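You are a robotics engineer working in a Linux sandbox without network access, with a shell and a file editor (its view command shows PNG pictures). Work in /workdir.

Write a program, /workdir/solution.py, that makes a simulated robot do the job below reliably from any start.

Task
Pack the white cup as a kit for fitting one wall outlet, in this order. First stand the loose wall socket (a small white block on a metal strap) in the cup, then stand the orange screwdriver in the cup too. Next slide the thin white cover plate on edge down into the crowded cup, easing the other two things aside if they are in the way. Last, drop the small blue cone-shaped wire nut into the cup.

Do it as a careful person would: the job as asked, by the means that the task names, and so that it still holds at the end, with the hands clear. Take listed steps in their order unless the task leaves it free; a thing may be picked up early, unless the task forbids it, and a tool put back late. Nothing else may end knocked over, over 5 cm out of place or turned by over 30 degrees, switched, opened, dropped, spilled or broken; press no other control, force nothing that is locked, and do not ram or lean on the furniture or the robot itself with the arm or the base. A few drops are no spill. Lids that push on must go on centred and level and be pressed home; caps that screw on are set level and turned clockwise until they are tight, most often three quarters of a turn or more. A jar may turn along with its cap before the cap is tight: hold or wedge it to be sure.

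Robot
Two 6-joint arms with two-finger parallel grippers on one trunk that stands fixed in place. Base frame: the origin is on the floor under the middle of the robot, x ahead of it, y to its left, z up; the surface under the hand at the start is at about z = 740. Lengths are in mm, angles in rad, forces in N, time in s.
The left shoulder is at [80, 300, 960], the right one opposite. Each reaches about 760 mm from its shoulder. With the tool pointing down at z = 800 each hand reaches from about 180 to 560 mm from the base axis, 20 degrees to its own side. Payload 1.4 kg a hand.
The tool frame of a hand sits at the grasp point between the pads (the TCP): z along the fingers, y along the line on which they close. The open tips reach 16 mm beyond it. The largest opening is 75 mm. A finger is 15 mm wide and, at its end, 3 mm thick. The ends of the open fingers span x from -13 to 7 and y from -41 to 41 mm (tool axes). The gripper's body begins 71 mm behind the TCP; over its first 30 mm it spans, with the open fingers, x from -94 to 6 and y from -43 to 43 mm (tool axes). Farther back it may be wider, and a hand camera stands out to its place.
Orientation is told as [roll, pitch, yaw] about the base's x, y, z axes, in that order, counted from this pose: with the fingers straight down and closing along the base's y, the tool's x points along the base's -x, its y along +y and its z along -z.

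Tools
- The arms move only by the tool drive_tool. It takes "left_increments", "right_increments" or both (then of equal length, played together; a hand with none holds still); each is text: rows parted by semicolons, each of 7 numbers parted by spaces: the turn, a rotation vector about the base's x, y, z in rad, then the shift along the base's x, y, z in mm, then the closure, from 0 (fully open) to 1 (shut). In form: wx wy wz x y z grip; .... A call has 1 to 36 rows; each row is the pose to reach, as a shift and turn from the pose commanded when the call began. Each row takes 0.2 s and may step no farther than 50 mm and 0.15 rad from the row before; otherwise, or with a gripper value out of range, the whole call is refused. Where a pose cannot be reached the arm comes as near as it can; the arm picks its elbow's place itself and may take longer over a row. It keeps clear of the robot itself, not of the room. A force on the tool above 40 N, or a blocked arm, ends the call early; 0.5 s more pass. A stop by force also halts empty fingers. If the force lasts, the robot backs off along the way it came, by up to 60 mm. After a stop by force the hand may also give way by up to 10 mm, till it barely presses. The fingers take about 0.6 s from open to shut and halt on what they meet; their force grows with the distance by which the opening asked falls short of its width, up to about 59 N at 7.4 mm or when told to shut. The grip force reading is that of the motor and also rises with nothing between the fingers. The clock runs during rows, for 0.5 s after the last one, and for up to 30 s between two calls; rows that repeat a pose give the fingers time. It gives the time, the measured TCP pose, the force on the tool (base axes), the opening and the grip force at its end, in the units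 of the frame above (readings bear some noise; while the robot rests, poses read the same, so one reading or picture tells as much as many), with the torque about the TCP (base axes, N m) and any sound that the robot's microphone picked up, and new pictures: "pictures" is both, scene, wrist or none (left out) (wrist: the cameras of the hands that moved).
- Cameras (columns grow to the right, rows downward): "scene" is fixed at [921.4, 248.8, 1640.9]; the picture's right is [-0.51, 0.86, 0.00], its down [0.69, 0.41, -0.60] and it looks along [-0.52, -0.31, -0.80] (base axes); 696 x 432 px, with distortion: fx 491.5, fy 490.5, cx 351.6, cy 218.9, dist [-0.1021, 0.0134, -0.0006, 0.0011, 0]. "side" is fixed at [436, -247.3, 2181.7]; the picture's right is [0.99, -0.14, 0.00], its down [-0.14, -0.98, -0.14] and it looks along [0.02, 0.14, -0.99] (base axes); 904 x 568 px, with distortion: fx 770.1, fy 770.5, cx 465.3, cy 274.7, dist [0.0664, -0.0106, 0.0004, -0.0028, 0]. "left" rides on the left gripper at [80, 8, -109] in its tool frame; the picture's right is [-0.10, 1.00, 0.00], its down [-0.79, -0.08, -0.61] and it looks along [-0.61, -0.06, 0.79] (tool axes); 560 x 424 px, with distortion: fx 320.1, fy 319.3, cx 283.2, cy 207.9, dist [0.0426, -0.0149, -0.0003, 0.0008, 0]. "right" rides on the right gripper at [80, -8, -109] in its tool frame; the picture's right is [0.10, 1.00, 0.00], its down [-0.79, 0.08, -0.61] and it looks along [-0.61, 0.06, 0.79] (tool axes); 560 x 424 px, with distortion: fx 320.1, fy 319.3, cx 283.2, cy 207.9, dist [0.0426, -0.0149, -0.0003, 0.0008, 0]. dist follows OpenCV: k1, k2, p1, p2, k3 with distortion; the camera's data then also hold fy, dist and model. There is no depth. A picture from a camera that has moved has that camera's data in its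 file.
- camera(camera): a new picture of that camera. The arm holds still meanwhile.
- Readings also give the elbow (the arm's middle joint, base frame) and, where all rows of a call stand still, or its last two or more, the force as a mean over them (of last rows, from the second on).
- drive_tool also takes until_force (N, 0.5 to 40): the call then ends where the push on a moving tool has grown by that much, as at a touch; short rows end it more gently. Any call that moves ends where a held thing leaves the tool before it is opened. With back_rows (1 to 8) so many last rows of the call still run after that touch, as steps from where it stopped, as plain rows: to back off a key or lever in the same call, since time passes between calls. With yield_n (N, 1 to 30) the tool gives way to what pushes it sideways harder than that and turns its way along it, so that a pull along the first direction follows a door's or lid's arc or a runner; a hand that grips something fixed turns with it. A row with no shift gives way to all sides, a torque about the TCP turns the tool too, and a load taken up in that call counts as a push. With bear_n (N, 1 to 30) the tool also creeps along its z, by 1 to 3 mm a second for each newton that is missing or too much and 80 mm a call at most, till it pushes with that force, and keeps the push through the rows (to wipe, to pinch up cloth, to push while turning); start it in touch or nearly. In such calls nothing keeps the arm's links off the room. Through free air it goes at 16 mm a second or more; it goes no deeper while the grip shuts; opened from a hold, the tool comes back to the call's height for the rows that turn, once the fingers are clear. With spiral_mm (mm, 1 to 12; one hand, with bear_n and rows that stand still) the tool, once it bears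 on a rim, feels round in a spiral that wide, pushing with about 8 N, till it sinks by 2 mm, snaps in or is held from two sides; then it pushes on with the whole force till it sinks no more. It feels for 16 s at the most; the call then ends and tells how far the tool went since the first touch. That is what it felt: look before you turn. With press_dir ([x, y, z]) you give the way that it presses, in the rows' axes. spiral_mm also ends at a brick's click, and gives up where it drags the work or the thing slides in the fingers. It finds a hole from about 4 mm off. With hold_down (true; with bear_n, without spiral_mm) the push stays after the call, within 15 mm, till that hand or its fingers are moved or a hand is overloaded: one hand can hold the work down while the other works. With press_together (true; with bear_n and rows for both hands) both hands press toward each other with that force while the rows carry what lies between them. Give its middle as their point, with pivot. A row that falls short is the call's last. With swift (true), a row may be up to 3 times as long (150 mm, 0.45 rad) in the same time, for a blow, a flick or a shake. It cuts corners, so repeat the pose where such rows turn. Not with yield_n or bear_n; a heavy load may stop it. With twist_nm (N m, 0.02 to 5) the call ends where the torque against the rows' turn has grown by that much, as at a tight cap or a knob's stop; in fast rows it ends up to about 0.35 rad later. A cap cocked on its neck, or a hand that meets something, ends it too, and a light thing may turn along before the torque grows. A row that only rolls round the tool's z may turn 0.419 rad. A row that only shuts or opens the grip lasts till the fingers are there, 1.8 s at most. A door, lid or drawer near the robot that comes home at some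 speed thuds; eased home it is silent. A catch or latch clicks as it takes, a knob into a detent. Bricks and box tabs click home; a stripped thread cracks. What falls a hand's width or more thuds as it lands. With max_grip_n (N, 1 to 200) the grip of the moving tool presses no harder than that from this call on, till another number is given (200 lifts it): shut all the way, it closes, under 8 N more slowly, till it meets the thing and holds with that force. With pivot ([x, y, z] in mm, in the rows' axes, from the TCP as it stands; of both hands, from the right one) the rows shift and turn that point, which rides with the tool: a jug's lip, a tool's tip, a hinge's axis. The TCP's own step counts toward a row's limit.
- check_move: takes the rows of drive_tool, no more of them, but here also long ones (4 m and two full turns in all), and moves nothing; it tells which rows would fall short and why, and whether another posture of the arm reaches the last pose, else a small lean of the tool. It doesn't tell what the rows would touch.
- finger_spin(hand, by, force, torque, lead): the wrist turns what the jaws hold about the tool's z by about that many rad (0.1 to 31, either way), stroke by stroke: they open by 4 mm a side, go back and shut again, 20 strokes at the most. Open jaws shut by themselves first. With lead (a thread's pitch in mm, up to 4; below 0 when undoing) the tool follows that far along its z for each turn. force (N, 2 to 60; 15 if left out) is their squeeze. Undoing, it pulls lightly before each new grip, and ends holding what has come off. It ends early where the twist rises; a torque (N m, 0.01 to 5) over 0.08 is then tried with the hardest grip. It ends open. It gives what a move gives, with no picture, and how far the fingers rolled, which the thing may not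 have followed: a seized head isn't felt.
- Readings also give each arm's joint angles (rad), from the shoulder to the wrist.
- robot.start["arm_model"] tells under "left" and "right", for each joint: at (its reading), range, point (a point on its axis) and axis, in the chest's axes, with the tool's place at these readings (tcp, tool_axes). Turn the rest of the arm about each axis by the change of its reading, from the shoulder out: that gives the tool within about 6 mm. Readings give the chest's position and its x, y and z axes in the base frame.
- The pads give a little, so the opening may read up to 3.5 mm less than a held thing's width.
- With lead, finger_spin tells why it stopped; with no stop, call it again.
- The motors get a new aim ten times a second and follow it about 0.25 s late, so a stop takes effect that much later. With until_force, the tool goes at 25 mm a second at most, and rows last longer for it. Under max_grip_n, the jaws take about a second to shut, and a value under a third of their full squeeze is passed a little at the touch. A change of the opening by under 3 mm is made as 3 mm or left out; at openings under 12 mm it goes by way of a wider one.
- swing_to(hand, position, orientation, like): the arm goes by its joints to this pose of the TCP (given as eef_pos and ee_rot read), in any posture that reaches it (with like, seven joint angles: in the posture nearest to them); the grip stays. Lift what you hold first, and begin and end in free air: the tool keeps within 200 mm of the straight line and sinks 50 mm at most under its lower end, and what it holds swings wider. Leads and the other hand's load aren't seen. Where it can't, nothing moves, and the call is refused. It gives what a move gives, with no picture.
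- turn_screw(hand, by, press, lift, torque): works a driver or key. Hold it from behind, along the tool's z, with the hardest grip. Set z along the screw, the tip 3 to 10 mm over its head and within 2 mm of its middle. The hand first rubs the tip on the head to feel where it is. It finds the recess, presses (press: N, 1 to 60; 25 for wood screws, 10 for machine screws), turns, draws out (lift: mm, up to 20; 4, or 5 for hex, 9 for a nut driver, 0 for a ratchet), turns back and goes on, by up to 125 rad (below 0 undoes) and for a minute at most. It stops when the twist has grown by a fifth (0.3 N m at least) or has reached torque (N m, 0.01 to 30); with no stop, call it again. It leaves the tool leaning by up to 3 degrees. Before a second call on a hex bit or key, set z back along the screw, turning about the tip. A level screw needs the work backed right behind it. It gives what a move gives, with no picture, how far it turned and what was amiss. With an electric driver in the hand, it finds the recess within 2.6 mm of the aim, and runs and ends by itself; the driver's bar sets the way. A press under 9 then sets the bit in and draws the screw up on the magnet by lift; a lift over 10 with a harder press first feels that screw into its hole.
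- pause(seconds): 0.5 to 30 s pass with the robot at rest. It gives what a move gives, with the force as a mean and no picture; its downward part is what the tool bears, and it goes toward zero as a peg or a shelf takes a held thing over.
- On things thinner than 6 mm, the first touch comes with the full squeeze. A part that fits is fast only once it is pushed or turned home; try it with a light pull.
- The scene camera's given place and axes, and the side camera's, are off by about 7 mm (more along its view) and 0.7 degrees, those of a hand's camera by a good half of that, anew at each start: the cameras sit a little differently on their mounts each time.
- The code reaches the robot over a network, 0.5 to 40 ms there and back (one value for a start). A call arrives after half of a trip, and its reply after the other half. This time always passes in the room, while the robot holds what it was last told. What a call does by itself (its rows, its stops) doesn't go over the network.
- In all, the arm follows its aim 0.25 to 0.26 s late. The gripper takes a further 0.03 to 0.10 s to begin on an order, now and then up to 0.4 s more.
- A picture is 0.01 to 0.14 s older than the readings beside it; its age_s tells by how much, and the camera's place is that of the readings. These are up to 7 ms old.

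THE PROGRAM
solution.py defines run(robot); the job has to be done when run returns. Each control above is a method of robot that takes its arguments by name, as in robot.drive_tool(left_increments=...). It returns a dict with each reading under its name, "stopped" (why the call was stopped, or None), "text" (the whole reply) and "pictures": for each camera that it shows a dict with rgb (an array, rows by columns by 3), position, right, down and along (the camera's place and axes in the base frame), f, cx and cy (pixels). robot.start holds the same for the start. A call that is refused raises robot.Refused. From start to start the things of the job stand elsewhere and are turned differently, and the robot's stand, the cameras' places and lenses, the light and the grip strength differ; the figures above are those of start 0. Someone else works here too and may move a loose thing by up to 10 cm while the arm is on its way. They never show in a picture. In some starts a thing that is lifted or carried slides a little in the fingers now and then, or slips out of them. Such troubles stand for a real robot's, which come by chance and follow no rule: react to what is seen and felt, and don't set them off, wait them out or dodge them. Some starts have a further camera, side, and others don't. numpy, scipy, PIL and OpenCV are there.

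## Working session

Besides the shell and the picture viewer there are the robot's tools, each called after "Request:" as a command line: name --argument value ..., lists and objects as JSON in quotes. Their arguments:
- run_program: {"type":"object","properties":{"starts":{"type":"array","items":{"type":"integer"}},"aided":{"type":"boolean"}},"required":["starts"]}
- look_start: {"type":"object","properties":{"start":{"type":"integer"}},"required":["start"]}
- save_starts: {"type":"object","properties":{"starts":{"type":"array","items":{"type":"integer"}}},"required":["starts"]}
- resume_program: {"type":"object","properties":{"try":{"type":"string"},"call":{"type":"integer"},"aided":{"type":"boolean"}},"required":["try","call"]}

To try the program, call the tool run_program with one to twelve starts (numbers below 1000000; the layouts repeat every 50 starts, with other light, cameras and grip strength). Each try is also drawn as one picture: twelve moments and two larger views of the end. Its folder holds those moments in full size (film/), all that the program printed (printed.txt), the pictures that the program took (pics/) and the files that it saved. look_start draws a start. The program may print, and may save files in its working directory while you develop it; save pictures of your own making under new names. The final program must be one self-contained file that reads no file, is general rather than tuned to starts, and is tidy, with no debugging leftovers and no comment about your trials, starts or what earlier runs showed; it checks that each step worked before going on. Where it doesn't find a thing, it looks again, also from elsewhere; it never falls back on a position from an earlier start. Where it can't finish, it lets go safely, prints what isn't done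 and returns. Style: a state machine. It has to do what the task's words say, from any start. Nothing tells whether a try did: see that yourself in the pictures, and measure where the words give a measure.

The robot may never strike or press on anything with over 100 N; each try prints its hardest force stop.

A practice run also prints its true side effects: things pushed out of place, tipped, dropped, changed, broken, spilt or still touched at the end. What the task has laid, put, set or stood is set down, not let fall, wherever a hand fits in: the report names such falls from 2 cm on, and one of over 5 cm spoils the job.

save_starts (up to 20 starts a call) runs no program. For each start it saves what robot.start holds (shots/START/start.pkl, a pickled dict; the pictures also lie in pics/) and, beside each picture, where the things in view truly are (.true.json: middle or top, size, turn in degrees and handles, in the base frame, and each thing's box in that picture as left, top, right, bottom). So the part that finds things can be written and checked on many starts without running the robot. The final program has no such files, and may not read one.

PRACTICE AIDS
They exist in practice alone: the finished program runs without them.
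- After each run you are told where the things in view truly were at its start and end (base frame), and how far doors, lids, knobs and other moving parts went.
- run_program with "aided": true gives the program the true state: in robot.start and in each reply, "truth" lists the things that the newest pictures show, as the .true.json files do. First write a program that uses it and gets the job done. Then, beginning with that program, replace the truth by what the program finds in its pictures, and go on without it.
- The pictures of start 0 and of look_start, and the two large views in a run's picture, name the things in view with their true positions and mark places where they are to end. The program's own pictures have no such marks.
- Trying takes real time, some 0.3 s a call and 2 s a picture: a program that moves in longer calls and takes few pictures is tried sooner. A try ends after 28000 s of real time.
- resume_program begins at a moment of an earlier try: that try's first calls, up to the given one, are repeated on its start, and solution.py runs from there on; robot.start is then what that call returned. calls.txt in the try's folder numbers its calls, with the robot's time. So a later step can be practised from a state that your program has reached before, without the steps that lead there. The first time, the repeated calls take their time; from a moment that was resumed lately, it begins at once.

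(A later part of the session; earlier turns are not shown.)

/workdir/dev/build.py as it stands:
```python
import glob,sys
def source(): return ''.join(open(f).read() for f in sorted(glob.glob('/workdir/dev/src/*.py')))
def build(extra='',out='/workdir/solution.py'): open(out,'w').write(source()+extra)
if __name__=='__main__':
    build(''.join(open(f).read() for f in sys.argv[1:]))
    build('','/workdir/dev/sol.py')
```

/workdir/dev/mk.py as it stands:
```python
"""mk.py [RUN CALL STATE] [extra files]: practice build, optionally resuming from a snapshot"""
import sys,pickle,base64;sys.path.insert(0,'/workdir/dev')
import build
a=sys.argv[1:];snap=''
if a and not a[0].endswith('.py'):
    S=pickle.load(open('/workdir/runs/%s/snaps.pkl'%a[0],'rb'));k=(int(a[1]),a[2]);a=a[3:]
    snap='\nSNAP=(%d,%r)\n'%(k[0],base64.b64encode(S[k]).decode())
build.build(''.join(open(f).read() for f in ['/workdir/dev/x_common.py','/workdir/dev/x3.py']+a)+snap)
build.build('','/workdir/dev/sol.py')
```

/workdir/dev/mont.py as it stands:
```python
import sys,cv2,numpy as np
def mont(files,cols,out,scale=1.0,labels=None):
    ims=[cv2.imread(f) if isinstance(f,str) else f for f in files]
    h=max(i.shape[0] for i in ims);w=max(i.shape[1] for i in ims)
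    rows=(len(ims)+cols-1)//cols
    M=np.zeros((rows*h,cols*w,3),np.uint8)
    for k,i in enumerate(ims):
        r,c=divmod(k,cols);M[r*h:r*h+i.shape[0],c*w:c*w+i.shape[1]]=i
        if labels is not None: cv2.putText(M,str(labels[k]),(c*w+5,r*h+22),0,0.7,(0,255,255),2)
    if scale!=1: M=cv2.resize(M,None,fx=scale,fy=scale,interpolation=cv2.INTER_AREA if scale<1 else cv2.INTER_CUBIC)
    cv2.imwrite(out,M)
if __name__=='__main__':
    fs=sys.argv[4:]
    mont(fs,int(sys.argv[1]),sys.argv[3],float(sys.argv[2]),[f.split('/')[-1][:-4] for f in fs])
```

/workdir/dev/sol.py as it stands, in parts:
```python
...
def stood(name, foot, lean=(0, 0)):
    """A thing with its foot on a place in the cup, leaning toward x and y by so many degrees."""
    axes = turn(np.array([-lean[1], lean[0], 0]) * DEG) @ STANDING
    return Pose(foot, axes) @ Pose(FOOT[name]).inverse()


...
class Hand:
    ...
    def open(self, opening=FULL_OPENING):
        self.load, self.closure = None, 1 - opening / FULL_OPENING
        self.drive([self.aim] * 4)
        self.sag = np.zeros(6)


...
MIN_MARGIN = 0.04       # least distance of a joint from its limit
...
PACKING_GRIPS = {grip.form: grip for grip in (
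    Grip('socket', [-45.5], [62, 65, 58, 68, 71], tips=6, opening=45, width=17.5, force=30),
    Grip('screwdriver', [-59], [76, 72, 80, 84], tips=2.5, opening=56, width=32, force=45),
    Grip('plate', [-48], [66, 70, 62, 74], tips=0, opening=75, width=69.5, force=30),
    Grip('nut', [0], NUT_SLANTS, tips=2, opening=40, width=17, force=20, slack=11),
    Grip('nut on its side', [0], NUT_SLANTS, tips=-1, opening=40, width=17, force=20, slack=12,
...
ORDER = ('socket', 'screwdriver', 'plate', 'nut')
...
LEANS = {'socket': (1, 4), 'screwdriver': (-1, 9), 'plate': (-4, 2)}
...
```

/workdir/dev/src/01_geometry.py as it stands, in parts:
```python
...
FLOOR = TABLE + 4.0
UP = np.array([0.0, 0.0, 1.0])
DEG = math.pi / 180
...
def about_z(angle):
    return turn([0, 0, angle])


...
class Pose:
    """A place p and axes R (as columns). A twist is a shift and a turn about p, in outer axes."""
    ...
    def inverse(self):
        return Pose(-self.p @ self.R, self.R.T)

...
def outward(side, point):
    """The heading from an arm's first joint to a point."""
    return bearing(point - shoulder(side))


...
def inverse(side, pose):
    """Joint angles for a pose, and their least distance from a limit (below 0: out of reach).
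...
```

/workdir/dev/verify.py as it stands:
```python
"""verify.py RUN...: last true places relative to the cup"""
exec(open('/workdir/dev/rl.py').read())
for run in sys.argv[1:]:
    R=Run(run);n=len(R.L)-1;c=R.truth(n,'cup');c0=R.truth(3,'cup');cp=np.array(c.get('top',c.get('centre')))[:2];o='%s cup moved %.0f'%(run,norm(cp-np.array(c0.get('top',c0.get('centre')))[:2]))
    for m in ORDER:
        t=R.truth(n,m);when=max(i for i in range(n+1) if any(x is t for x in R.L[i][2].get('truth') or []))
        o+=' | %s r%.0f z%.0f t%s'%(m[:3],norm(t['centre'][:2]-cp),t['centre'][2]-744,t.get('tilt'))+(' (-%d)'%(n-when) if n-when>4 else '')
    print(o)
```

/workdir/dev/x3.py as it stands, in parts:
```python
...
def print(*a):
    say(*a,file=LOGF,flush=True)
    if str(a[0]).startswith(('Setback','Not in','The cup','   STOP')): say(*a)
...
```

```bash
cd /workdir; cat > /tmp/p.py <<'E'
exec(open('/workdir/dev/rl.py').read())
np.set_printoptions(precision=2,suppress=True,linewidth=220)
for c in ((685,-1),(649,-63),(625,-124),(672,43),(700,-30),(419,141)):
    fr=Pose([*c,FLOOR],about_z(outward('left',np.array([*c,0.]))));o=str(c)
    for name in ORDER[:3]:
        v=[];e=[]
        for g in PACKING_GRIPS[name].grasps:
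            a=[inverse('left',fr@stood(name,UP*z,(l,0))@g) for z in (0,150) for l in LEANS[name]]
            v.append(min(x[1] for x in a)/MIN_MARGIN);e.append(min(x[0][2] for x in a)/DEG)
        o+=' | %s %s el %s'%(name[:3],np.array(v).round(1),np.array(e).astype(int))
    print(o)
E
python3 /tmp/p.py
```

```text
(685, -1) | soc [-3.6 -1.3 -6.8  0.9  2.9] el [13 13 13 28 41] | scr [-5.1 -8.2 -2.2  0.4] el [13 13 13 23] | pla [ 2.8  5.4 -0.1  7.8] el [40 52 13 60]
(649, -63) | soc [-3.2 -0.9 -6.5  1.2  3.2] el [13 13 13 31 43] | scr [-4.7 -7.8 -1.9  0.7] el [13 13 13 27] | pla [3.1 5.7 0.2 8.1] el [42 53 21 61]
(625, -124) | soc [-5.9 -3.6 -9.2 -1.4  0.6] el [13 13 13 13 26] | scr [ -7.4 -10.6  -4.5  -1.9] el [13 13 13 13] | pla [ 0.5  3.2 -2.4  5.6] el [25 43 13 52]
(672, 43) | soc [ 1.8  4.  -1.3  6.1  8. ] el [35 46 13 54 60] | scr [ 0.3 -2.7  3.   5.5] el [22 13 42 52] | pla [ 7.8 10.3  5.  12.6] el [60 67 50 74]
(700, -30) | soc [ -8.6  -6.2 -11.9  -4.   -1.9] el [13 13 13 13 13] | scr [-10.  -13.2  -7.1  -4.4] el [13 13 13 13] | pla [-2.   0.8 -4.9  3.2] el [13 28 13 43]
(419, 141) | soc [10.   9.  11.5  8.1  7.3] el [127 131 123 134 138] | scr [6.2 7.4 5.2 1.6] el [123 118 127 132] | pla [ 5.3  4.4  6.5 -0.9] el [135 140 131 144]
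```

```bash
cd /workdir; python3 dev/mk.py; cp -r dev/src dev/src_048
```

```text
(no output)
```

Request:
run_program --starts '[4000,4027,4033,4040,4041,4042,4043,4045,4046,4047,4049,40]' --aided true

```text
start 4000: the program ran to its end; ended at 408 s after 227 calls; force stops 0; side effects: none; picture: runs/048_start4000/film.png
truly, at the start (base frame, mm): unfitted wall receptacle middle [534.0, 245.0, 752.0], turned 89.0 degrees; wash cup top [685.0, -1.0, 744.0], turned -170.0 degrees; cross screwdriver middle [498.0, -368.0, 755.0], turned 60.0 degrees; outlet cover plate middle [466.0, -64.0, 743.0], turned -87.0 degrees; wire nut middle [539.0, 88.0, 752.0], turned -148.0 degrees; flagging tape middle [510.0, -208.0, 755.0], turned -90.0 degrees; pendulum lock middle [589.0, -390.0, 787.0], turned to -0.0 degrees (shut 0.0, open 44.0); laser level switch middle [624.0, -389.0, 841.0], turned to -0.0 degrees (shut 0.0, open 44.0); laser level middle [630.0, -400.0, 787.0], turned -75.0 degrees; stud finder middle [470.0, -580.0, 756.0], turned 70.0 degrees; wire nut middle [704.0, 374.0, 755.0], turned -97.0 degrees; stud finder switch middle [455.0, -620.0, 778.0], turned to -0.0 degrees (shut 0.0, open 44.0); wire nut middle [732.0, 342.0, 755.0], turned -87.0 degrees; wire nut middle [704.0, 469.0, 755.0], turned -180.0 degrees; electrical box middle [630.0, -580.0, 775.0], turned -40.0 degrees; wire nut middle [732.0, 438.0, 755.0], turned -175.0 degrees
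truly, at the end (base frame, mm): unfitted wall receptacle middle [708.0, -14.0, 796.0], turned 62.0 degrees; wash cup top [689.0, -4.0, 744.0], turned -168.0 degrees; cross screwdriver middle [707.0, 5.0, 832.0], turned -120.0 degrees; outlet cover plate middle [683.0, 0.0, 801.0], turned 62.0 degrees; wire nut middle [667.0, -8.0, 750.0], turned -52.0 degrees; flagging tape middle [510.0, -208.0, 755.0], turned -90.0 degrees; pendulum lock middle [589.0, -390.0, 787.0], turned to -0.0 degrees (shut 0.0, open 44.0); laser level switch middle [624.0, -389.0, 841.0], turned to -0.0 degrees (shut 0.0, open 44.0); stud finder middle [470.0, -580.0, 756.0], turned 70.0 degrees; stud finder switch middle [455.0, -620.0, 778.0], turned to -0.0 degrees (shut 0.0, open 44.0); laser level middle [630.0, -400.0, 787.0], turned -75.0 degrees
truly, parts that move: pendulum lock turns from 0 (shut) to 44 (open) degrees: -0 at the start, -0 to -0 on the way, -0 at the end; laser level switch turns from 0 (shut) to 44 (open) degrees: -0 at the start, -0 to -0 on the way, -0 at the end; stud finder switch turns from 0 (shut) to 44 (open) degrees: -0 at the start, -0 to -0 on the way, -0 at the end; voltage pen switch turns from 0 (shut) to 44 (open) degrees: -0 at the start, -0 to -0 on the way, -0 at the end; print button slides from 0 (shut) to 3 (open) mm: -0 at the start, -0 to -0 on the way, -0 at the end; label dial turns from 0 (shut) to 120 (open) degrees: 0 at the start, 0 to 0 on the way, 0 at the end; label printer switch turns from 0 (shut) to 44 (open) degrees: 0 at the start, 0 to 0 on the way, 0 at the end
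Setback: the fingers did not close on the plate as they should
The cup is packed.

start 4027: the program ran to its end; ended at 426 s after 244 calls; force stops 0; side effects: none; picture: runs/048_start4027/film.png
truly, at the start (base frame, mm): unfitted wall receptacle middle [339.0, 69.0, 752.0], turned -109.0 degrees; cross screwdriver middle [393.0, -353.0, 755.0], turned -168.0 degrees; outlet cover plate middle [356.0, -87.0, 743.0], turned -6.0 degrees; wire nut middle [387.0, 165.0, 752.0], turned 116.0 degrees; flagging tape middle [460.0, -220.0, 755.0], turned -90.0 degrees; laser level switch middle [574.0, -389.0, 841.0], turned to -0.0 degrees (shut 0.0, open 44.0); laser level middle [580.0, -400.0, 787.0], turned -75.0 degrees; wire nut middle [654.0, 374.0, 755.0], turned -97.0 degrees; brush cup middle [625.0, -124.0, 795.0], turned 64.0 degrees; stud finder middle [420.0, -580.0, 756.0], turned 70.0 degrees; wire nut middle [682.0, 342.0, 755.0], turned -87.0 degrees; wire nut middle [654.0, 469.0, 755.0], turned -180.0 degrees; stud finder switch middle [405.0, -620.0, 778.0], turned to -0.0 degrees (shut 0.0, open 44.0); wire nut middle [710.0, 311.0, 755.0], turned -171.0 degrees; wire nut middle [682.0, 438.0, 755.0], turned -175.0 degrees; electrical box middle [580.0, -580.0, 775.0], turned -40.0 degrees
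truly, at the end (base frame, mm): unfitted wall receptacle middle [644.0, -146.0, 796.0], turned 54.0 degrees; wash cup top [626.0, -132.0, 744.0], turned 67.0 degrees; cross screwdriver middle [644.0, -125.0, 833.0], turned -130.0 degrees; outlet cover plate middle [620.0, -126.0, 801.0], turned -128.0 degrees; laser level switch middle [574.0, -389.0, 841.0], turned to -0.0 degrees (shut 0.0, open 44.0); pendulum lock middle [539.0, -390.0, 787.0], turned to -0.0 degrees (shut 0.0, open 44.0); flagging tape middle [460.0, -220.0, 755.0], turned -90.0 degrees; stud finder middle [420.0, -580.0, 756.0], turned 70.0 degrees; laser level middle [580.0, -400.0, 787.0], turned -75.0 degrees; stud finder switch middle [405.0, -620.0, 778.0], turned to -0.0 degrees (shut 0.0, open 44.0); electrical box middle [580.0, -580.0, 775.0], turned -40.0 degrees; wire nut middle [654.0, 374.0, 755.0], turned -97.0 degrees; wire nut middle [654.0, 469.0, 755.0], turned -180.0 degrees
truly, parts that move: laser level switch turns from 0 (shut) to 44 (open) degrees: -0 at the start, -0 to -0 on the way, -0 at the end; stud finder switch turns from 0 (shut) to 44 (open) degrees: -0 at the start, -0 to -0 on the way, -0 at the end; pendulum lock turns from 0 (shut) to 44 (open) degrees: -0 at the start, -0 to -0 on the way, -0 at the end; voltage pen switch turns from 0 (shut) to 44 (open) degrees: -0 at the start, -0 to -0 on the way, -0 at the end; print button slides from 0 (shut) to 3 (open) mm: -0 at the start, -0 to -0 on the way, -0 at the end
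Setback: the socket is not seen where it was
   STOP 44 stopped in row 7 (left hand): the held thing left the tool; the commanded pose is now the measured one
Setback: the socket slipped out of the left hand
The cup is packed.

start 4033: the program ran to its end; ended at 317 s after 183 calls; force stops 0; side effects: none; picture: runs/048_start4033/film.png
truly, at the start (base frame, mm): unfitted wall receptacle middle [628.0, 365.0, 752.0], turned 151.0 degrees; wash cup top [672.0, 43.0, 744.0], turned -107.0 degrees; cross screwdriver middle [532.0, -282.0, 755.0], turned 170.0 degrees; outlet cover plate middle [500.0, 16.0, 743.0], turned 43.0 degrees; wire nut middle [489.0, 192.0, 752.0], turned 41.0 degrees; pendulum lock middle [589.0, -390.0, 787.0], turned to -0.0 degrees (shut 0.0, open 44.0); laser level switch middle [624.0, -389.0, 841.0], turned to -0.0 degrees (shut 0.0, open 44.0); flagging tape middle [568.0, -140.0, 755.0], turned -90.0 degrees; laser level middle [630.0, -400.0, 787.0], turned -75.0 degrees; stud finder middle [470.0, -580.0, 756.0], turned 70.0 degrees; stud finder switch middle [455.0, -620.0, 778.0], turned to -0.0 degrees (shut 0.0, open 44.0); electrical box middle [630.0, -580.0, 775.0], turned -40.0 degrees; nine-volt battery middle [700.0, 550.0, 748.0], turned -77.0 degrees; wire nut middle [704.0, 469.0, 755.0], turned -180.0 degrees; battery cover middle [716.0, 660.0, 778.0], turned to -0.0 degrees (shut 0.0, open 110.0)
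truly, at the end (base frame, mm): unfitted wall receptacle middle [701.0, 32.0, 796.0], turned -111.0 degrees; wash cup top [680.0, 39.0, 744.0], turned -101.0 degrees; cross screwdriver middle [693.0, 51.0, 833.0], turned -109.0 degrees; outlet cover plate middle [668.0, 44.0, 801.0], turned -112.0 degrees; wire nut middle [680.0, 9.0, 767.0], turned 133.0 degrees; pendulum lock middle [589.0, -390.0, 787.0], turned to -0.0 degrees (shut 0.0, open 44.0); laser level switch middle [624.0, -389.0, 841.0], turned to -0.0 degrees (shut 0.0, open 44.0); stud finder middle [470.0, -580.0, 756.0], turned 70.0 degrees; stud finder switch middle [455.0, -620.0, 778.0], turned to -0.0 degrees (shut 0.0, open 44.0); laser level middle [630.0, -400.0, 787.0], turned -75.0 degrees; flagging tape middle [568.0, -140.0, 755.0], turned -90.0 degrees
truly, parts that move: pendulum lock turns from 0 (shut) to 44 (open) degrees: -0 at the start, -0 to -0 on the way, -0 at the end; laser level switch turns from 0 (shut) to 44 (open) degrees: -0 at the start, -0 to -0 on the way, -0 at the end; stud finder switch turns from 0 (shut) to 44 (open) degrees: -0 at the start, -0 to -0 on the way, -0 at the end; battery cover turns from 0 (shut) to 110 (open) degrees: -0 at the start, -0 to -0 on the way, -0 at the end; voltage pen switch turns from 0 (shut) to 44 (open) degrees: -0 at the start, -0 to -0 on the way, -0 at the end; print button slides from 0 (shut) to 3 (open) mm: -0 at the start, -0 to -0 on the way, -0 at the end; label dial turns from 0 (shut) to 120 (open) degrees: 0 at the start, 0 to 0 on the way, 0 at the end; label printer switch turns from 0 (shut) to 44 (open) degrees: 0 at the start, 0 to 0 on the way, 0 at the end
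The cup is packed.

start 4040: the program ran to its end; ended at 398 s after 230 calls; force stops 0; side effects: none; picture: runs/048_start4040/film.png
truly, at the start (base frame, mm): unfitted wall receptacle middle [556.0, 185.0, 752.0], turned 52.0 degrees; wash cup top [649.0, -63.0, 744.0], turned 159.0 degrees; cross screwdriver middle [377.0, -385.0, 755.0], turned 33.0 degrees; outlet cover plate middle [504.0, 31.0, 743.0], turned -58.0 degrees; wire nut middle [603.0, 71.0, 752.0], turned -16.0 degrees; laser level switch middle [574.0, -389.0, 841.0], turned to -0.0 degrees (shut 0.0, open 44.0); laser level middle [580.0, -400.0, 787.0], turned -75.0 degrees; flagging tape middle [510.0, -140.0, 755.0], turned -90.0 degrees; wire nut middle [654.0, 374.0, 755.0], turned -97.0 degrees; stud finder middle [420.0, -580.0, 756.0], turned 70.0 degrees; wire nut middle [682.0, 342.0, 755.0], turned -87.0 degrees; stud finder switch middle [405.0, -620.0, 778.0], turned to -0.0 degrees (shut 0.0, open 44.0); wire nut middle [654.0, 469.0, 755.0], turned -180.0 degrees; wire nut middle [710.0, 311.0, 755.0], turned -171.0 degrees; wire nut middle [682.0, 438.0, 755.0], turned -175.0 degrees; electrical box middle [580.0, -580.0, 775.0], turned -40.0 degrees
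truly, at the end (base frame, mm): unfitted wall receptacle middle [672.0, -73.0, 795.0], turned 55.0 degrees; wash cup top [654.0, -64.0, 744.0], turned 156.0 degrees; cross screwdriver middle [655.0, -82.0, 833.0], turned 59.0 degrees; outlet cover plate middle [648.0, -60.0, 801.0], turned 60.0 degrees; laser level switch middle [574.0, -389.0, 841.0], turned to -0.0 degrees (shut 0.0, open 44.0); pendulum lock middle [539.0, -390.0, 787.0], turned to -0.0 degrees (shut 0.0, open 44.0); stud finder middle [420.0, -580.0, 756.0], turned 70.0 degrees; laser level middle [580.0, -400.0, 787.0], turned -75.0 degrees; stud finder switch middle [405.0, -620.0, 778.0], turned to -0.0 degrees (shut 0.0, open 44.0); flagging tape middle [510.0, -140.0, 755.0], turned -90.0 degrees; electrical box middle [580.0, -580.0, 775.0], turned -40.0 degrees; wire nut middle [654.0, 374.0, 755.0], turned -97.0 degrees; wire nut middle [654.0, 469.0, 755.0], turned -180.0 degrees
truly, parts that move: laser level switch turns from 0 (shut) to 44 (open) degrees: -0 at the start, -0 to -0 on the way, -0 at the end; stud finder switch turns from 0 (shut) to 44 (open) degrees: -0 at the start, -0 to -0 on the way, -0 at the end; pendulum lock turns from 0 (shut) to 44 (open) degrees: -0 at the start, -0 to -0 on the way, -0 at the end; voltage pen switch turns from 0 (shut) to 44 (open) degrees: -0 at the start, -0 to -0 on the way, -0 at the end; print button slides from 0 (shut) to 3 (open) mm: -0 at the start, -0 to -0 on the way, -0 at the end; label dial turns from 0 (shut) to 120 (open) degrees: 0 at the start, 0 to 0 on the way, 0 at the end
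Setback: the socket is not seen where it was
   STOP 34 stopped in row 13 (left hand): the arm was blocked; the commanded pose is now the measured one
Setback: the left arm was stopped: stopped in row 13 (left hand): the arm was blocked; the commanded pose is now the measured one
Setback: the nut has moved
The cup is packed.

start 4041: the program ran to its end; ended at 333 s after 176 calls; force stops 0; side effects: none; picture: runs/048_start4041/film.png
truly, at the start (base frame, mm): unfitted wall receptacle middle [485.0, 338.0, 752.0], turned 19.0 degrees; wash cup top [657.0, 25.0, 744.0], turned 162.0 degrees; cross screwdriver middle [442.0, -347.0, 755.0], turned 171.0 degrees; outlet cover plate middle [444.0, -45.0, 743.0], turned 90.0 degrees; wire nut middle [391.0, 70.0, 752.0], turned -86.0 degrees; pendulum lock middle [589.0, -340.0, 787.0], turned to -0.0 degrees (shut 0.0, open 44.0); flagging tape middle [510.0, -158.0, 755.0], turned -90.0 degrees; laser level switch middle [624.0, -339.0, 841.0], turned to -0.0 degrees (shut 0.0, open 44.0); laser level middle [630.0, -350.0, 787.0], turned -75.0 degrees; stud finder middle [470.0, -530.0, 756.0], turned 70.0 degrees; stud finder switch middle [455.0, -570.0, 778.0], turned to -0.0 degrees (shut 0.0, open 44.0); electrical box middle [630.0, -530.0, 775.0], turned -40.0 degrees; wire nut middle [704.0, 424.0, 755.0], turned -97.0 degrees; wire nut middle [732.0, 392.0, 755.0], turned -87.0 degrees; brush cup middle [657.0, 25.0, 795.0], turned 162.0 degrees; wire nut middle [760.0, 361.0, 755.0], turned -171.0 degrees
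truly, at the end (base frame, mm): unfitted wall receptacle middle [682.0, 12.0, 796.0], turned -116.0 degrees; wash cup top [662.0, 22.0, 744.0], turned 165.0 degrees; cross screwdriver middle [678.0, 32.0, 833.0], turned -117.0 degrees; outlet cover plate middle [651.0, 28.0, 801.0], turned -119.0 degrees; wire nut middle [649.0, -1.0, 791.0], turned -160.0 degrees; stud finder switch middle [455.0, -570.0, 778.0], turned to -0.0 degrees (shut 0.0, open 44.0); stud finder middle [470.0, -530.0, 756.0], turned 70.0 degrees; pendulum lock middle [589.0, -340.0, 787.0], turned to -0.0 degrees (shut 0.0, open 44.0); laser level switch middle [624.0, -339.0, 841.0], turned to -0.0 degrees (shut 0.0, open 44.0); flagging tape middle [510.0, -158.0, 755.0], turned -90.0 degrees; laser level middle [630.0, -350.0, 787.0], turned -75.0 degrees; electrical box middle [630.0, -530.0, 775.0], turned -40.0 degrees
truly, parts that move: pendulum lock turns from 0 (shut) to 44 (open) degrees: -0 at the start, -0 to -0 on the way, -0 at the end; laser level switch turns from 0 (shut) to 44 (open) degrees: -0 at the start, -0 to -0 on the way, -0 at the end; stud finder switch turns from 0 (shut) to 44 (open) degrees: -0 at the start, -0 to -0 on the way, -0 at the end; voltage pen switch turns from 0 (shut) to 44 (open) degrees: -0 at the start, -0 to -0 on the way, -0 at the end; print button slides from 0 (shut) to 3 (open) mm: -0 at the start, -0 to -0 on the way, -0 at the end; label dial turns from 0 (shut) to 120 (open) degrees: 0 at the start, 0 to 0 on the way, 0 at the end
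The cup is packed.

start 4042: the program ran to its end; ended at 302 s after 166 calls; force stops 0; side effects: none; picture: runs/048_start4042/film.png
truly, at the start (base frame, mm): unfitted wall receptacle middle [438.0, 357.0, 752.0], turned 26.0 degrees; wash cup top [594.0, 144.0, 744.0], turned 77.0 degrees; cross screwdriver middle [518.0, -203.0, 755.0], turned 65.0 degrees; outlet cover plate middle [391.0, 120.0, 743.0], turned 9.0 degrees; wire nut middle [544.0, 273.0, 752.0], turned -75.0 degrees; pendulum lock middle [539.0, -440.0, 787.0], turned to -0.0 degrees (shut 0.0, open 44.0); laser level switch middle [574.0, -439.0, 841.0], turned to -0.0 degrees (shut 0.0, open 44.0); laser level middle [580.0, -450.0, 787.0], turned -75.0 degrees; brush cup middle [594.0, 144.0, 795.0], turned 77.0 degrees; wire nut middle [654.0, 324.0, 755.0], turned -97.0 degrees; wire nut middle [654.0, 419.0, 755.0], turned -180.0 degrees; wire nut middle [682.0, 292.0, 755.0], turned -87.0 degrees; flagging tape middle [460.0, -4.0, 755.0], turned -90.0 degrees; wire nut middle [682.0, 388.0, 755.0], turned -175.0 degrees; wire nut middle [682.0, 419.0, 755.0], turned -88.0 degrees; wire nut middle [710.0, 261.0, 755.0], turned -171.0 degrees
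truly, at the end (base frame, mm): unfitted wall receptacle middle [627.0, 142.0, 795.0], turned -103.0 degrees; wash cup top [606.0, 147.0, 744.0], turned 73.0 degrees; cross screwdriver middle [614.0, 130.0, 833.0], turned 77.0 degrees; outlet cover plate middle [595.0, 148.0, 801.0], turned -99.0 degrees; wire nut middle [622.0, 173.0, 771.0], turned -91.0 degrees; laser level switch middle [574.0, -439.0, 841.0], turned to -0.0 degrees (shut 0.0, open 44.0); pendulum lock middle [539.0, -440.0, 787.0], turned to -0.0 degrees (shut 0.0, open 44.0); laser level middle [580.0, -450.0, 787.0], turned -75.0 degrees; stud finder middle [420.0, -630.0, 756.0], turned 70.0 degrees; stud finder switch middle [405.0, -670.0, 778.0], turned to -0.0 degrees (shut 0.0, open 44.0); brush cup middle [606.0, 147.0, 795.0], turned 73.0 degrees; wire nut middle [654.0, 324.0, 755.0], turned -97.0 degrees; wire nut middle [654.0, 419.0, 755.0], turned -180.0 degrees; electrical box middle [580.0, -630.0, 775.0], turned -40.0 degrees
truly, parts that move: pendulum lock turns from 0 (shut) to 44 (open) degrees: -0 at the start, -0 to -0 on the way, -0 at the end; laser level switch turns from 0 (shut) to 44 (open) degrees: -0 at the start, -0 to -0 on the way, -0 at the end; stud finder switch turns from 0 (shut) to 44 (open) degrees: -0 at the start, -0 to -0 on the way, -0 at the end; voltage pen switch turns from 0 (shut) to 44 (open) degrees: -0 at the start, -0 to -0 on the way, -0 at the end; battery cover turns from 0 (shut) to 110 (open) degrees: -0 at the start, -0 to -0 on the way, -0 at the end; label dial turns from 0 (shut) to 120 (open) degrees: 0 at the start, 0 to 0 on the way, 0 at the end; print button slides from 0 (shut) to 3 (open) mm: -0 at the start, -0 to -0 on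 the way, -0 at the end
Setback: the screwdriver is not seen where it was
The cup is packed.

start 4043: the program ran to its end; ended at 328 s after 186 calls; force stops 0; side effects: none; picture: runs/048_start4043/film.png
truly, at the start (base frame, mm): unfitted wall receptacle middle [309.0, 182.0, 752.0], turned 171.0 degrees; wash cup top [541.0, 104.0, 744.0], turned -120.0 degrees; cross screwdriver middle [368.0, -329.0, 755.0], turned -133.0 degrees; outlet cover plate middle [325.0, -64.0, 743.0], turned -165.0 degrees; wire nut middle [455.0, 148.0, 752.0], turned 20.0 degrees; laser level switch middle [524.0, -389.0, 841.0], turned to -0.0 degrees (shut 0.0, open 44.0); laser level middle [530.0, -400.0, 787.0], turned -75.0 degrees; flagging tape middle [455.0, -140.0, 755.0], turned -90.0 degrees; wire nut middle [604.0, 374.0, 755.0], turned -97.0 degrees; brush cup middle [541.0, 104.0, 795.0], turned -120.0 degrees; wire nut middle [632.0, 342.0, 755.0], turned -87.0 degrees; wire nut middle [660.0, 311.0, 755.0], turned -171.0 degrees; stud finder middle [370.0, -580.0, 756.0], turned 70.0 degrees; parts tray middle [660.0, 390.0, 754.0], turned -90.0 degrees; wire nut middle [660.0, 406.0, 755.0], turned -173.0 degrees; wire nut middle [688.0, 342.0, 755.0], turned 7.0 degrees
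truly, at the end (base frame, mm): unfitted wall receptacle middle [573.0, 93.0, 795.0], turned -110.0 degrees; wash cup top [553.0, 100.0, 744.0], turned -117.0 degrees; cross screwdriver middle [569.0, 110.0, 833.0], turned -116.0 degrees; outlet cover plate middle [546.0, 104.0, 803.0], turned -114.0 degrees; wire nut middle [528.0, 94.0, 750.0], turned 19.0 degrees; laser level switch middle [524.0, -389.0, 841.0], turned to -0.0 degrees (shut 0.0, open 44.0); pendulum lock middle [489.0, -390.0, 787.0], turned to -0.0 degrees (shut 0.0, open 44.0); laser level middle [530.0, -400.0, 787.0], turned -75.0 degrees; stud finder middle [370.0, -580.0, 756.0], turned 70.0 degrees; stud finder switch middle [355.0, -620.0, 778.0], turned to -0.0 degrees (shut 0.0, open 44.0); flagging tape middle [455.0, -140.0, 755.0], turned -90.0 degrees; electrical box middle [530.0, -580.0, 775.0], turned -40.0 degrees; brush cup middle [553.0, 100.0, 795.0], turned -117.0 degrees; wire nut middle [660.0, 311.0, 755.0], turned -171.0 degrees; parts tray middle [660.0, 390.0, 754.0], turned -90.0 degrees
truly, parts that move: laser level switch turns from 0 (shut) to 44 (open) degrees: -0 at the start, -0 to -0 on the way, -0 at the end; stud finder switch turns from 0 (shut) to 44 (open) degrees: -0 at the start, -0 to -0 on the way, -0 at the end; pendulum lock turns from 0 (shut) to 44 (open) degrees: -0 at the start, -0 to -0 on the way, -0 at the end; voltage pen switch turns from 0 (shut) to 44 (open) degrees: -0 at the start, -0 to -0 on the way, -0 at the end; print button slides from 0 (shut) to 3 (open) mm: -0 at the start, -0 to -0 on the way, -0 at the end; label dial turns from 0 (shut) to 120 (open) degrees: 0 at the start, 0 to 0 on the way, 0 at the end
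Setback: the plate is not seen where it was
The cup is packed.

start 4045: the program ran to its end; ended at 362 s after 210 calls; force stops 0; side effects: none; picture: runs/048_start4045/film.png
truly, at the start (base frame, mm): unfitted wall receptacle middle [399.0, 368.0, 752.0], turned 124.0 degrees; wash cup top [653.0, 92.0, 744.0], turned 156.0 degrees; cross screwdriver middle [419.0, -175.0, 755.0], turned -73.0 degrees; outlet cover plate middle [438.0, 138.0, 743.0], turned 109.0 degrees; wire nut middle [600.0, 351.0, 752.0], turned 108.0 degrees; pendulum lock middle [589.0, -340.0, 787.0], turned to -0.0 degrees (shut 0.0, open 44.0); laser level switch middle [624.0, -339.0, 841.0], turned to -0.0 degrees (shut 0.0, open 44.0); laser level middle [630.0, -350.0, 787.0], turned -75.0 degrees; stud finder middle [470.0, -530.0, 756.0], turned 70.0 degrees; stud finder switch middle [455.0, -570.0, 778.0], turned to -0.0 degrees (shut 0.0, open 44.0); flagging tape middle [510.0, 14.0, 755.0], turned -90.0 degrees; brush cup middle [653.0, 92.0, 795.0], turned 156.0 degrees; electrical box middle [630.0, -530.0, 775.0], turned -40.0 degrees; wire nut middle [704.0, 424.0, 755.0], turned -97.0 degrees; wire nut middle [732.0, 392.0, 755.0], turned -87.0 degrees; wire nut middle [760.0, 361.0, 755.0], turned -171.0 degrees
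truly, at the end (base frame, mm): unfitted wall receptacle middle [683.0, 81.0, 796.0], turned -112.0 degrees; wash cup top [662.0, 90.0, 744.0], turned 159.0 degrees; cross screwdriver middle [677.0, 101.0, 833.0], turned -114.0 degrees; outlet cover plate middle [655.0, 94.0, 801.0], turned -112.0 degrees; stud finder middle [470.0, -530.0, 756.0], turned 70.0 degrees; stud finder switch middle [455.0, -570.0, 778.0], turned to -0.0 degrees (shut 0.0, open 44.0); pendulum lock middle [589.0, -340.0, 787.0], turned to -0.0 degrees (shut 0.0, open 44.0); laser level switch middle [624.0, -339.0, 841.0], turned to -0.0 degrees (shut 0.0, open 44.0); laser level middle [630.0, -350.0, 787.0], turned -75.0 degrees; electrical box middle [630.0, -530.0, 775.0], turned -40.0 degrees
truly, parts that move: pendulum lock turns from 0 (shut) to 44 (open) degrees: -0 at the start, -0 to -0 on the way, -0 at the end; laser level switch turns from 0 (shut) to 44 (open) degrees: -0 at the start, -0 to -0 on the way, -0 at the end; stud finder switch turns from 0 (shut) to 44 (open) degrees: -0 at the start, -0 to -0 on the way, -0 at the end; voltage pen switch turns from 0 (shut) to 44 (open) degrees: -0 at the start, -0 to -0 on the way, -0 at the end; print button slides from 0 (shut) to 3 (open) mm: -0 at the start, -0 to -0 on the way, -0 at the end; label dial turns from 0 (shut) to 120 (open) degrees: 0 at the start, 0 to 0 on the way, 0 at the end
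   STOP 21 stopped in row 1 (left hand): the held thing left the tool; the commanded pose is now the measured one
Setback: the socket slipped out of the left hand
   STOP 35 stopped in row 5 (left hand): the held thing left the tool; the commanded pose is now the measured one
Setback: the socket slipped out of the left hand
The cup is packed.

start 4046: the program ran to its end; ended at 445 s after 252 calls; force stops 0; side effects: none; picture: runs/048_start4046/film.png
truly, at the start (base frame, mm): unfitted wall receptacle middle [342.0, 126.0, 752.0], turned -7.0 degrees; wash cup top [539.0, -117.0, 744.0], turned -101.0 degrees; cross screwdriver middle [333.0, -411.0, 755.0], turned 22.0 degrees; outlet cover plate middle [292.0, -32.0, 743.0], turned -172.0 degrees; wire nut middle [485.0, -10.0, 752.0], turned -128.0 degrees; flagging tape middle [410.0, -284.0, 755.0], turned -90.0 degrees; laser level switch middle [524.0, -439.0, 841.0], turned to -0.0 degrees (shut 0.0, open 44.0); pendulum lock middle [489.0, -440.0, 787.0], turned to -0.0 degrees (shut 0.0, open 44.0); laser level middle [530.0, -450.0, 787.0], turned -75.0 degrees; wire nut middle [604.0, 324.0, 755.0], turned -97.0 degrees; brush cup middle [539.0, -117.0, 795.0], turned -101.0 degrees; wire nut middle [632.0, 292.0, 755.0], turned -87.0 degrees; wire nut middle [604.0, 419.0, 755.0], turned -180.0 degrees; wire nut middle [632.0, 388.0, 755.0], turned -175.0 degrees; wire nut middle [632.0, 419.0, 755.0], turned -88.0 degrees; wire nut middle [660.0, 261.0, 755.0], turned -171.0 degrees
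truly, at the end (base frame, mm): unfitted wall receptacle middle [559.0, -137.0, 796.0], turned -140.0 degrees; wash cup top [544.0, -120.0, 744.0], turned -104.0 degrees; cross screwdriver middle [542.0, -138.0, 833.0], turned 48.0 degrees; outlet cover plate middle [535.0, -112.0, 801.0], turned -131.0 degrees; flagging tape middle [410.0, -284.0, 755.0], turned -90.0 degrees; laser level switch middle [524.0, -439.0, 841.0], turned to -0.0 degrees (shut 0.0, open 44.0); pendulum lock middle [489.0, -440.0, 787.0], turned to -0.0 degrees (shut 0.0, open 44.0); laser level middle [530.0, -450.0, 787.0], turned -75.0 degrees; stud finder middle [370.0, -630.0, 756.0], turned 70.0 degrees; stud finder switch middle [355.0, -670.0, 778.0], turned to -0.0 degrees (shut 0.0, open 44.0); wire nut middle [604.0, 324.0, 755.0], turned -97.0 degrees; wire nut middle [604.0, 419.0, 755.0], turned -180.0 degrees; brush cup middle [544.0, -120.0, 795.0], turned -104.0 degrees; wire nut middle [632.0, 388.0, 755.0], turned -175.0 degrees; nine-volt battery middle [600.0, 500.0, 748.0], turned -77.0 degrees; electrical box middle [530.0, -630.0, 775.0], turned -40.0 degrees
truly, parts that move: laser level switch turns from 0 (shut) to 44 (open) degrees: -0 at the start, -0 to -0 on the way, -0 at the end; pendulum lock turns from 0 (shut) to 44 (open) degrees: -0 at the start, -0 to -0 on the way, -0 at the end; stud finder switch turns from 0 (shut) to 44 (open) degrees: -0 at the start, -0 to -0 on the way, -0 at the end; voltage pen switch turns from 0 (shut) to 44 (open) degrees: -0 at the start, -0 to -0 on the way, -0 at the end; print button slides from 0 (shut) to 3 (open) mm: -0 at the start, -0 to -0 on the way, -0 at the end; label dial turns from 0 (shut) to 120 (open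) degrees: 0 at the start, 0 to 0 on the way, 0 at the end; battery cover turns from 0 (shut) to 110 (open) degrees: -0 at the start, -0 to -0 on the way, -0 at the end
   STOP 128 stopped in row 5 (left hand): the held thing left the tool; the commanded pose is now the measured one
Setback: the plate slipped out of the left hand
   STOP 183 stopped in row 15 (left hand): the held thing left the tool; the commanded pose is now the measured one
Setback: the nut slipped out of the left hand
Setback: the nut was not found
Setback: the nut was not found
Setback: the nut was not found
Setback: the nut was not found
Not in the cup: nut

start 4047: the program ran to its end; ended at 346 s after 189 calls; force stops 0; side effects: none; picture: runs/048_start4047/film.png
truly, at the start (base frame, mm): unfitted wall receptacle middle [372.0, 277.0, 752.0], turned 138.0 degrees; wash cup top [419.0, 141.0, 744.0], turned -178.0 degrees; cross screwdriver middle [360.0, -291.0, 755.0], turned 85.0 degrees; outlet cover plate middle [304.0, 9.0, 743.0], turned -173.0 degrees; wire nut middle [267.0, 209.0, 752.0], turned 36.0 degrees; brush cup middle [419.0, 141.0, 795.0], turned -178.0 degrees; laser level switch middle [524.0, -439.0, 841.0], turned to -0.0 degrees (shut 0.0, open 44.0); pendulum lock middle [489.0, -440.0, 787.0], turned to -0.0 degrees (shut 0.0, open 44.0); laser level middle [530.0, -450.0, 787.0], turned -75.0 degrees; flagging tape middle [410.0, -101.0, 755.0], turned -90.0 degrees; wire nut middle [604.0, 324.0, 755.0], turned -97.0 degrees; wire nut middle [632.0, 292.0, 755.0], turned -87.0 degrees; wire nut middle [604.0, 419.0, 755.0], turned -180.0 degrees; wire nut middle [632.0, 388.0, 755.0], turned -175.0 degrees; wire nut middle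 [632.0, 419.0, 755.0], turned -88.0 degrees; wire nut middle [660.0, 261.0, 755.0], turned -171.0 degrees
truly, at the end (base frame, mm): unfitted wall receptacle middle [446.0, 127.0, 796.0], turned 71.0 degrees; wash cup top [424.0, 135.0, 744.0], turned -173.0 degrees; cross screwdriver middle [439.0, 147.0, 833.0], turned -110.0 degrees; outlet cover plate middle [413.0, 140.0, 801.0], turned -115.0 degrees; laser level switch middle [524.0, -439.0, 841.0], turned to -0.0 degrees (shut 0.0, open 44.0); pendulum lock middle [489.0, -440.0, 787.0], turned to -0.0 degrees (shut 0.0, open 44.0); laser level middle [530.0, -450.0, 787.0], turned -75.0 degrees; brush cup middle [424.0, 135.0, 795.0], turned -173.0 degrees; stud finder middle [370.0, -630.0, 756.0], turned 70.0 degrees; flagging tape middle [410.0, -101.0, 755.0], turned -90.0 degrees; stud finder switch middle [355.0, -670.0, 778.0], turned to -0.0 degrees (shut 0.0, open 44.0); wire nut middle [604.0, 324.0, 755.0], turned -97.0 degrees; wire nut middle [604.0, 419.0, 755.0], turned -180.0 degrees; nine-volt battery middle [600.0, 500.0, 748.0], turned -77.0 degrees; wire nut middle [632.0, 388.0, 755.0], turned -175.0 degrees; wire nut middle [632.0, 419.0, 755.0], turned -88.0 degrees
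truly, parts that move: laser level switch turns from 0 (shut) to 44 (open) degrees: -0 at the start, -0 to -0 on the way, -0 at the end; pendulum lock turns from 0 (shut) to 44 (open) degrees: -0 at the start, -0 to -0 on the way, -0 at the end; stud finder switch turns from 0 (shut) to 44 (open) degrees: -0 at the start, -0 to -0 on the way, -0 at the end; voltage pen switch turns from 0 (shut) to 44 (open) degrees: -0 at the start, -0 to -0 on the way, -0 at the end
The cup is packed.

start 4049: the program ran to its end; ended at 302 s after 169 calls; force stops 0; side effects: none; picture: runs/048_start4049/film.png
truly, at the start (base frame, mm): unfitted wall receptacle middle [539.0, 465.0, 752.0], turned -143.0 degrees; wash cup top [650.0, 71.0, 744.0], turned 1.0 degrees; cross screwdriver middle [462.0, -219.0, 755.0], turned -154.0 degrees; outlet cover plate middle [416.0, 109.0, 743.0], turned 33.0 degrees; wire nut middle [584.0, 265.0, 752.0], turned -144.0 degrees; pendulum lock middle [589.0, -390.0, 787.0], turned to -0.0 degrees (shut 0.0, open 44.0); laser level switch middle [624.0, -389.0, 841.0], turned to -0.0 degrees (shut 0.0, open 44.0); laser level middle [630.0, -400.0, 787.0], turned -75.0 degrees; stud finder middle [470.0, -580.0, 756.0], turned 70.0 degrees; flagging tape middle [510.0, -28.0, 755.0], turned -90.0 degrees; electrical box middle [630.0, -580.0, 775.0], turned -40.0 degrees; nine-volt battery middle [700.0, 550.0, 748.0], turned -77.0 degrees
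truly, at the end (base frame, mm): unfitted wall receptacle middle [666.0, 52.0, 795.0], turned 66.0 degrees; wash cup top [649.0, 63.0, 744.0], turned 6.0 degrees; cross screwdriver middle [664.0, 74.0, 833.0], turned -111.0 degrees; outlet cover plate middle [637.0, 68.0, 801.0], turned -113.0 degrees; pendulum lock middle [589.0, -390.0, 787.0], turned to -0.0 degrees (shut 0.0, open 44.0); laser level switch middle [624.0, -389.0, 841.0], turned to -0.0 degrees (shut 0.0, open 44.0); stud finder middle [470.0, -580.0, 756.0], turned 70.0 degrees; stud finder switch middle [455.0, -620.0, 778.0], turned to -0.0 degrees (shut 0.0, open 44.0); laser level middle [630.0, -400.0, 787.0], turned -75.0 degrees
truly, parts that move: pendulum lock turns from 0 (shut) to 44 (open) degrees: -0 at the start, -0 to -0 on the way, -0 at the end; laser level switch turns from 0 (shut) to 44 (open) degrees: -0 at the start, -0 to -0 on the way, -0 at the end; stud finder switch turns from 0 (shut) to 44 (open) degrees: -0 at the start, -0 to -0 on the way, -0 at the end; voltage pen switch turns from 0 (shut) to 44 (open) degrees: -0 at the start, -0 to -0 on the way, -0 at the end; battery cover turns from 0 (shut) to 110 (open) degrees: -0 at the start, -0 to -0 on the way, -0 at the end; print button slides from 0 (shut) to 3 (open) mm: -0 at the start, -0 to -0 on the way, -0 at the end; label dial turns from 0 (shut) to 120 (open) degrees: 0 at the start, 0 to 0 on the way, 0 at the end
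The cup is packed.

start 40: the program ran to its end; ended at 371 s after 208 calls; force stops 0; side effects: none; picture: runs/048_start40/film.png
truly, at the start (base frame, mm): unfitted wall receptacle middle [556.0, 185.0, 752.0], turned 52.0 degrees; wash cup top [649.0, -63.0, 744.0], turned 159.0 degrees; cross screwdriver middle [377.0, -385.0, 755.0], turned 33.0 degrees; outlet cover plate middle [504.0, 31.0, 743.0], turned -58.0 degrees; wire nut middle [603.0, 71.0, 752.0], turned -16.0 degrees; pendulum lock middle [539.0, -390.0, 787.0], turned to -0.0 degrees (shut 0.0, open 44.0); laser level switch middle [574.0, -389.0, 841.0], turned to -0.0 degrees (shut 0.0, open 44.0); laser level middle [580.0, -400.0, 787.0], turned -75.0 degrees; flagging tape middle [510.0, -140.0, 755.0], turned -90.0 degrees; wire nut middle [654.0, 374.0, 755.0], turned -97.0 degrees; stud finder middle [420.0, -580.0, 756.0], turned 70.0 degrees; wire nut middle [682.0, 342.0, 755.0], turned -87.0 degrees; wire nut middle [654.0, 469.0, 755.0], turned -180.0 degrees; stud finder switch middle [405.0, -620.0, 778.0], turned to -0.0 degrees (shut 0.0, open 44.0); wire nut middle [710.0, 311.0, 755.0], turned -171.0 degrees; wire nut middle [682.0, 438.0, 755.0], turned -175.0 degrees
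truly, at the end (base frame, mm): unfitted wall receptacle middle [673.0, -78.0, 795.0], turned -129.0 degrees; wash cup top [656.0, -67.0, 744.0], turned 155.0 degrees; cross screwdriver middle [655.0, -85.0, 833.0], turned 62.0 degrees; outlet cover plate middle [644.0, -62.0, 801.0], turned 65.0 degrees; laser level switch middle [574.0, -389.0, 841.0], turned to -0.0 degrees (shut 0.0, open 44.0); pendulum lock middle [539.0, -390.0, 787.0], turned to -0.0 degrees (shut 0.0, open 44.0); stud finder middle [420.0, -580.0, 756.0], turned 70.0 degrees; laser level middle [580.0, -400.0, 787.0], turned -75.0 degrees; stud finder switch middle [405.0, -620.0, 778.0], turned to -0.0 degrees (shut 0.0, open 44.0); flagging tape middle [510.0, -140.0, 755.0], turned -90.0 degrees; electrical box middle [580.0, -580.0, 775.0], turned -40.0 degrees; wire nut middle [654.0, 374.0, 755.0], turned -97.0 degrees; wire nut middle [654.0, 469.0, 755.0], turned -180.0 degrees
truly, parts that move: pendulum lock turns from 0 (shut) to 44 (open) degrees: -0 at the start, -0 to -0 on the way, -0 at the end; laser level switch turns from 0 (shut) to 44 (open) degrees: -0 at the start, -0 to -0 on the way, -0 at the end; stud finder switch turns from 0 (shut) to 44 (open) degrees: -0 at the start, -0 to -0 on the way, -0 at the end; voltage pen switch turns from 0 (shut) to 44 (open) degrees: -0 at the start, -0 to -0 on the way, -0 at the end; print button slides from 0 (shut) to 3 (open) mm: -0 at the start, -0 to -0 on the way, -0 at the end; label dial turns from 0 (shut) to 120 (open) degrees: 0 at the start, 0 to 0 on the way, 0 at the end
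Setback: the socket is not seen where it was
Setback: the socket is not seen where it was
The cup is packed.
```

```bash
cd /workdir && ls runs | grep ^048 && python3 dev/verify.py $(ls runs | grep ^048) 2>&1 | tail -40
```

```text
048_start40
048_start4000
048_start4027
048_start4033
048_start4040
048_start4041
048_start4042
048_start4043
048_start4045
048_start4046
048_start4047
048_start4049
048_start40 cup moved 8 | soc r20 z51 t86 | scr r18 z89 t95 | pla r13 z57 t97 | nut r29 z13 t147
048_start4000 cup moved 5 | soc r21 z52 t87 | scr r20 z88 t98 | pla r7 z57 t92 | nut r22 z6 t101
048_start4027 cup moved 8 | soc r23 z52 t86 | scr r19 z89 t94 | pla r8 z57 t91 | nut r18 z12 t0
048_start4033 cup moved 9 | soc r22 z52 t87 | scr r18 z89 t83 | pla r13 z57 t97 | nut r30 z23 t116
048_start4040 cup moved 5 | soc r20 z51 t86 | scr r18 z89 t92 | pla r7 z57 t92 | nut r20 z12 t0
048_start4041 cup moved 6 | soc r22 z52 t87 | scr r19 z89 t96 | pla r13 z57 t98 | nut r26 z47 t61
048_start4042 cup moved 12 | soc r22 z51 t85 | scr r19 z89 t98 | pla r11 z57 t99 | nut r31 z27 t66
048_start4043 cup moved 13 | soc r21 z51 t86 | scr r19 z89 t96 | pla r8 z59 t92 | nut r26 z6 t100
048_start4045 cup moved 9 | soc r23 z52 t86 | scr r19 z89 t93 | pla r8 z57 t91 | nut r27 z12 t0
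048_start4046 cup moved 6 | soc r23 z52 t87 | scr r18 z89 t89 | pla r12 z57 t97 | nut r27 z12 t0 (-46)
048_start4047 cup moved 8 | soc r23 z52 t87 | scr r19 z89 t92 | pla r12 z57 t97 | nut r28 z12 t0
048_start4049 cup moved 8 | soc r20 z51 t86 | scr r19 z89 t92 | pla r13 z57 t97 | nut r29 z13 t179
```

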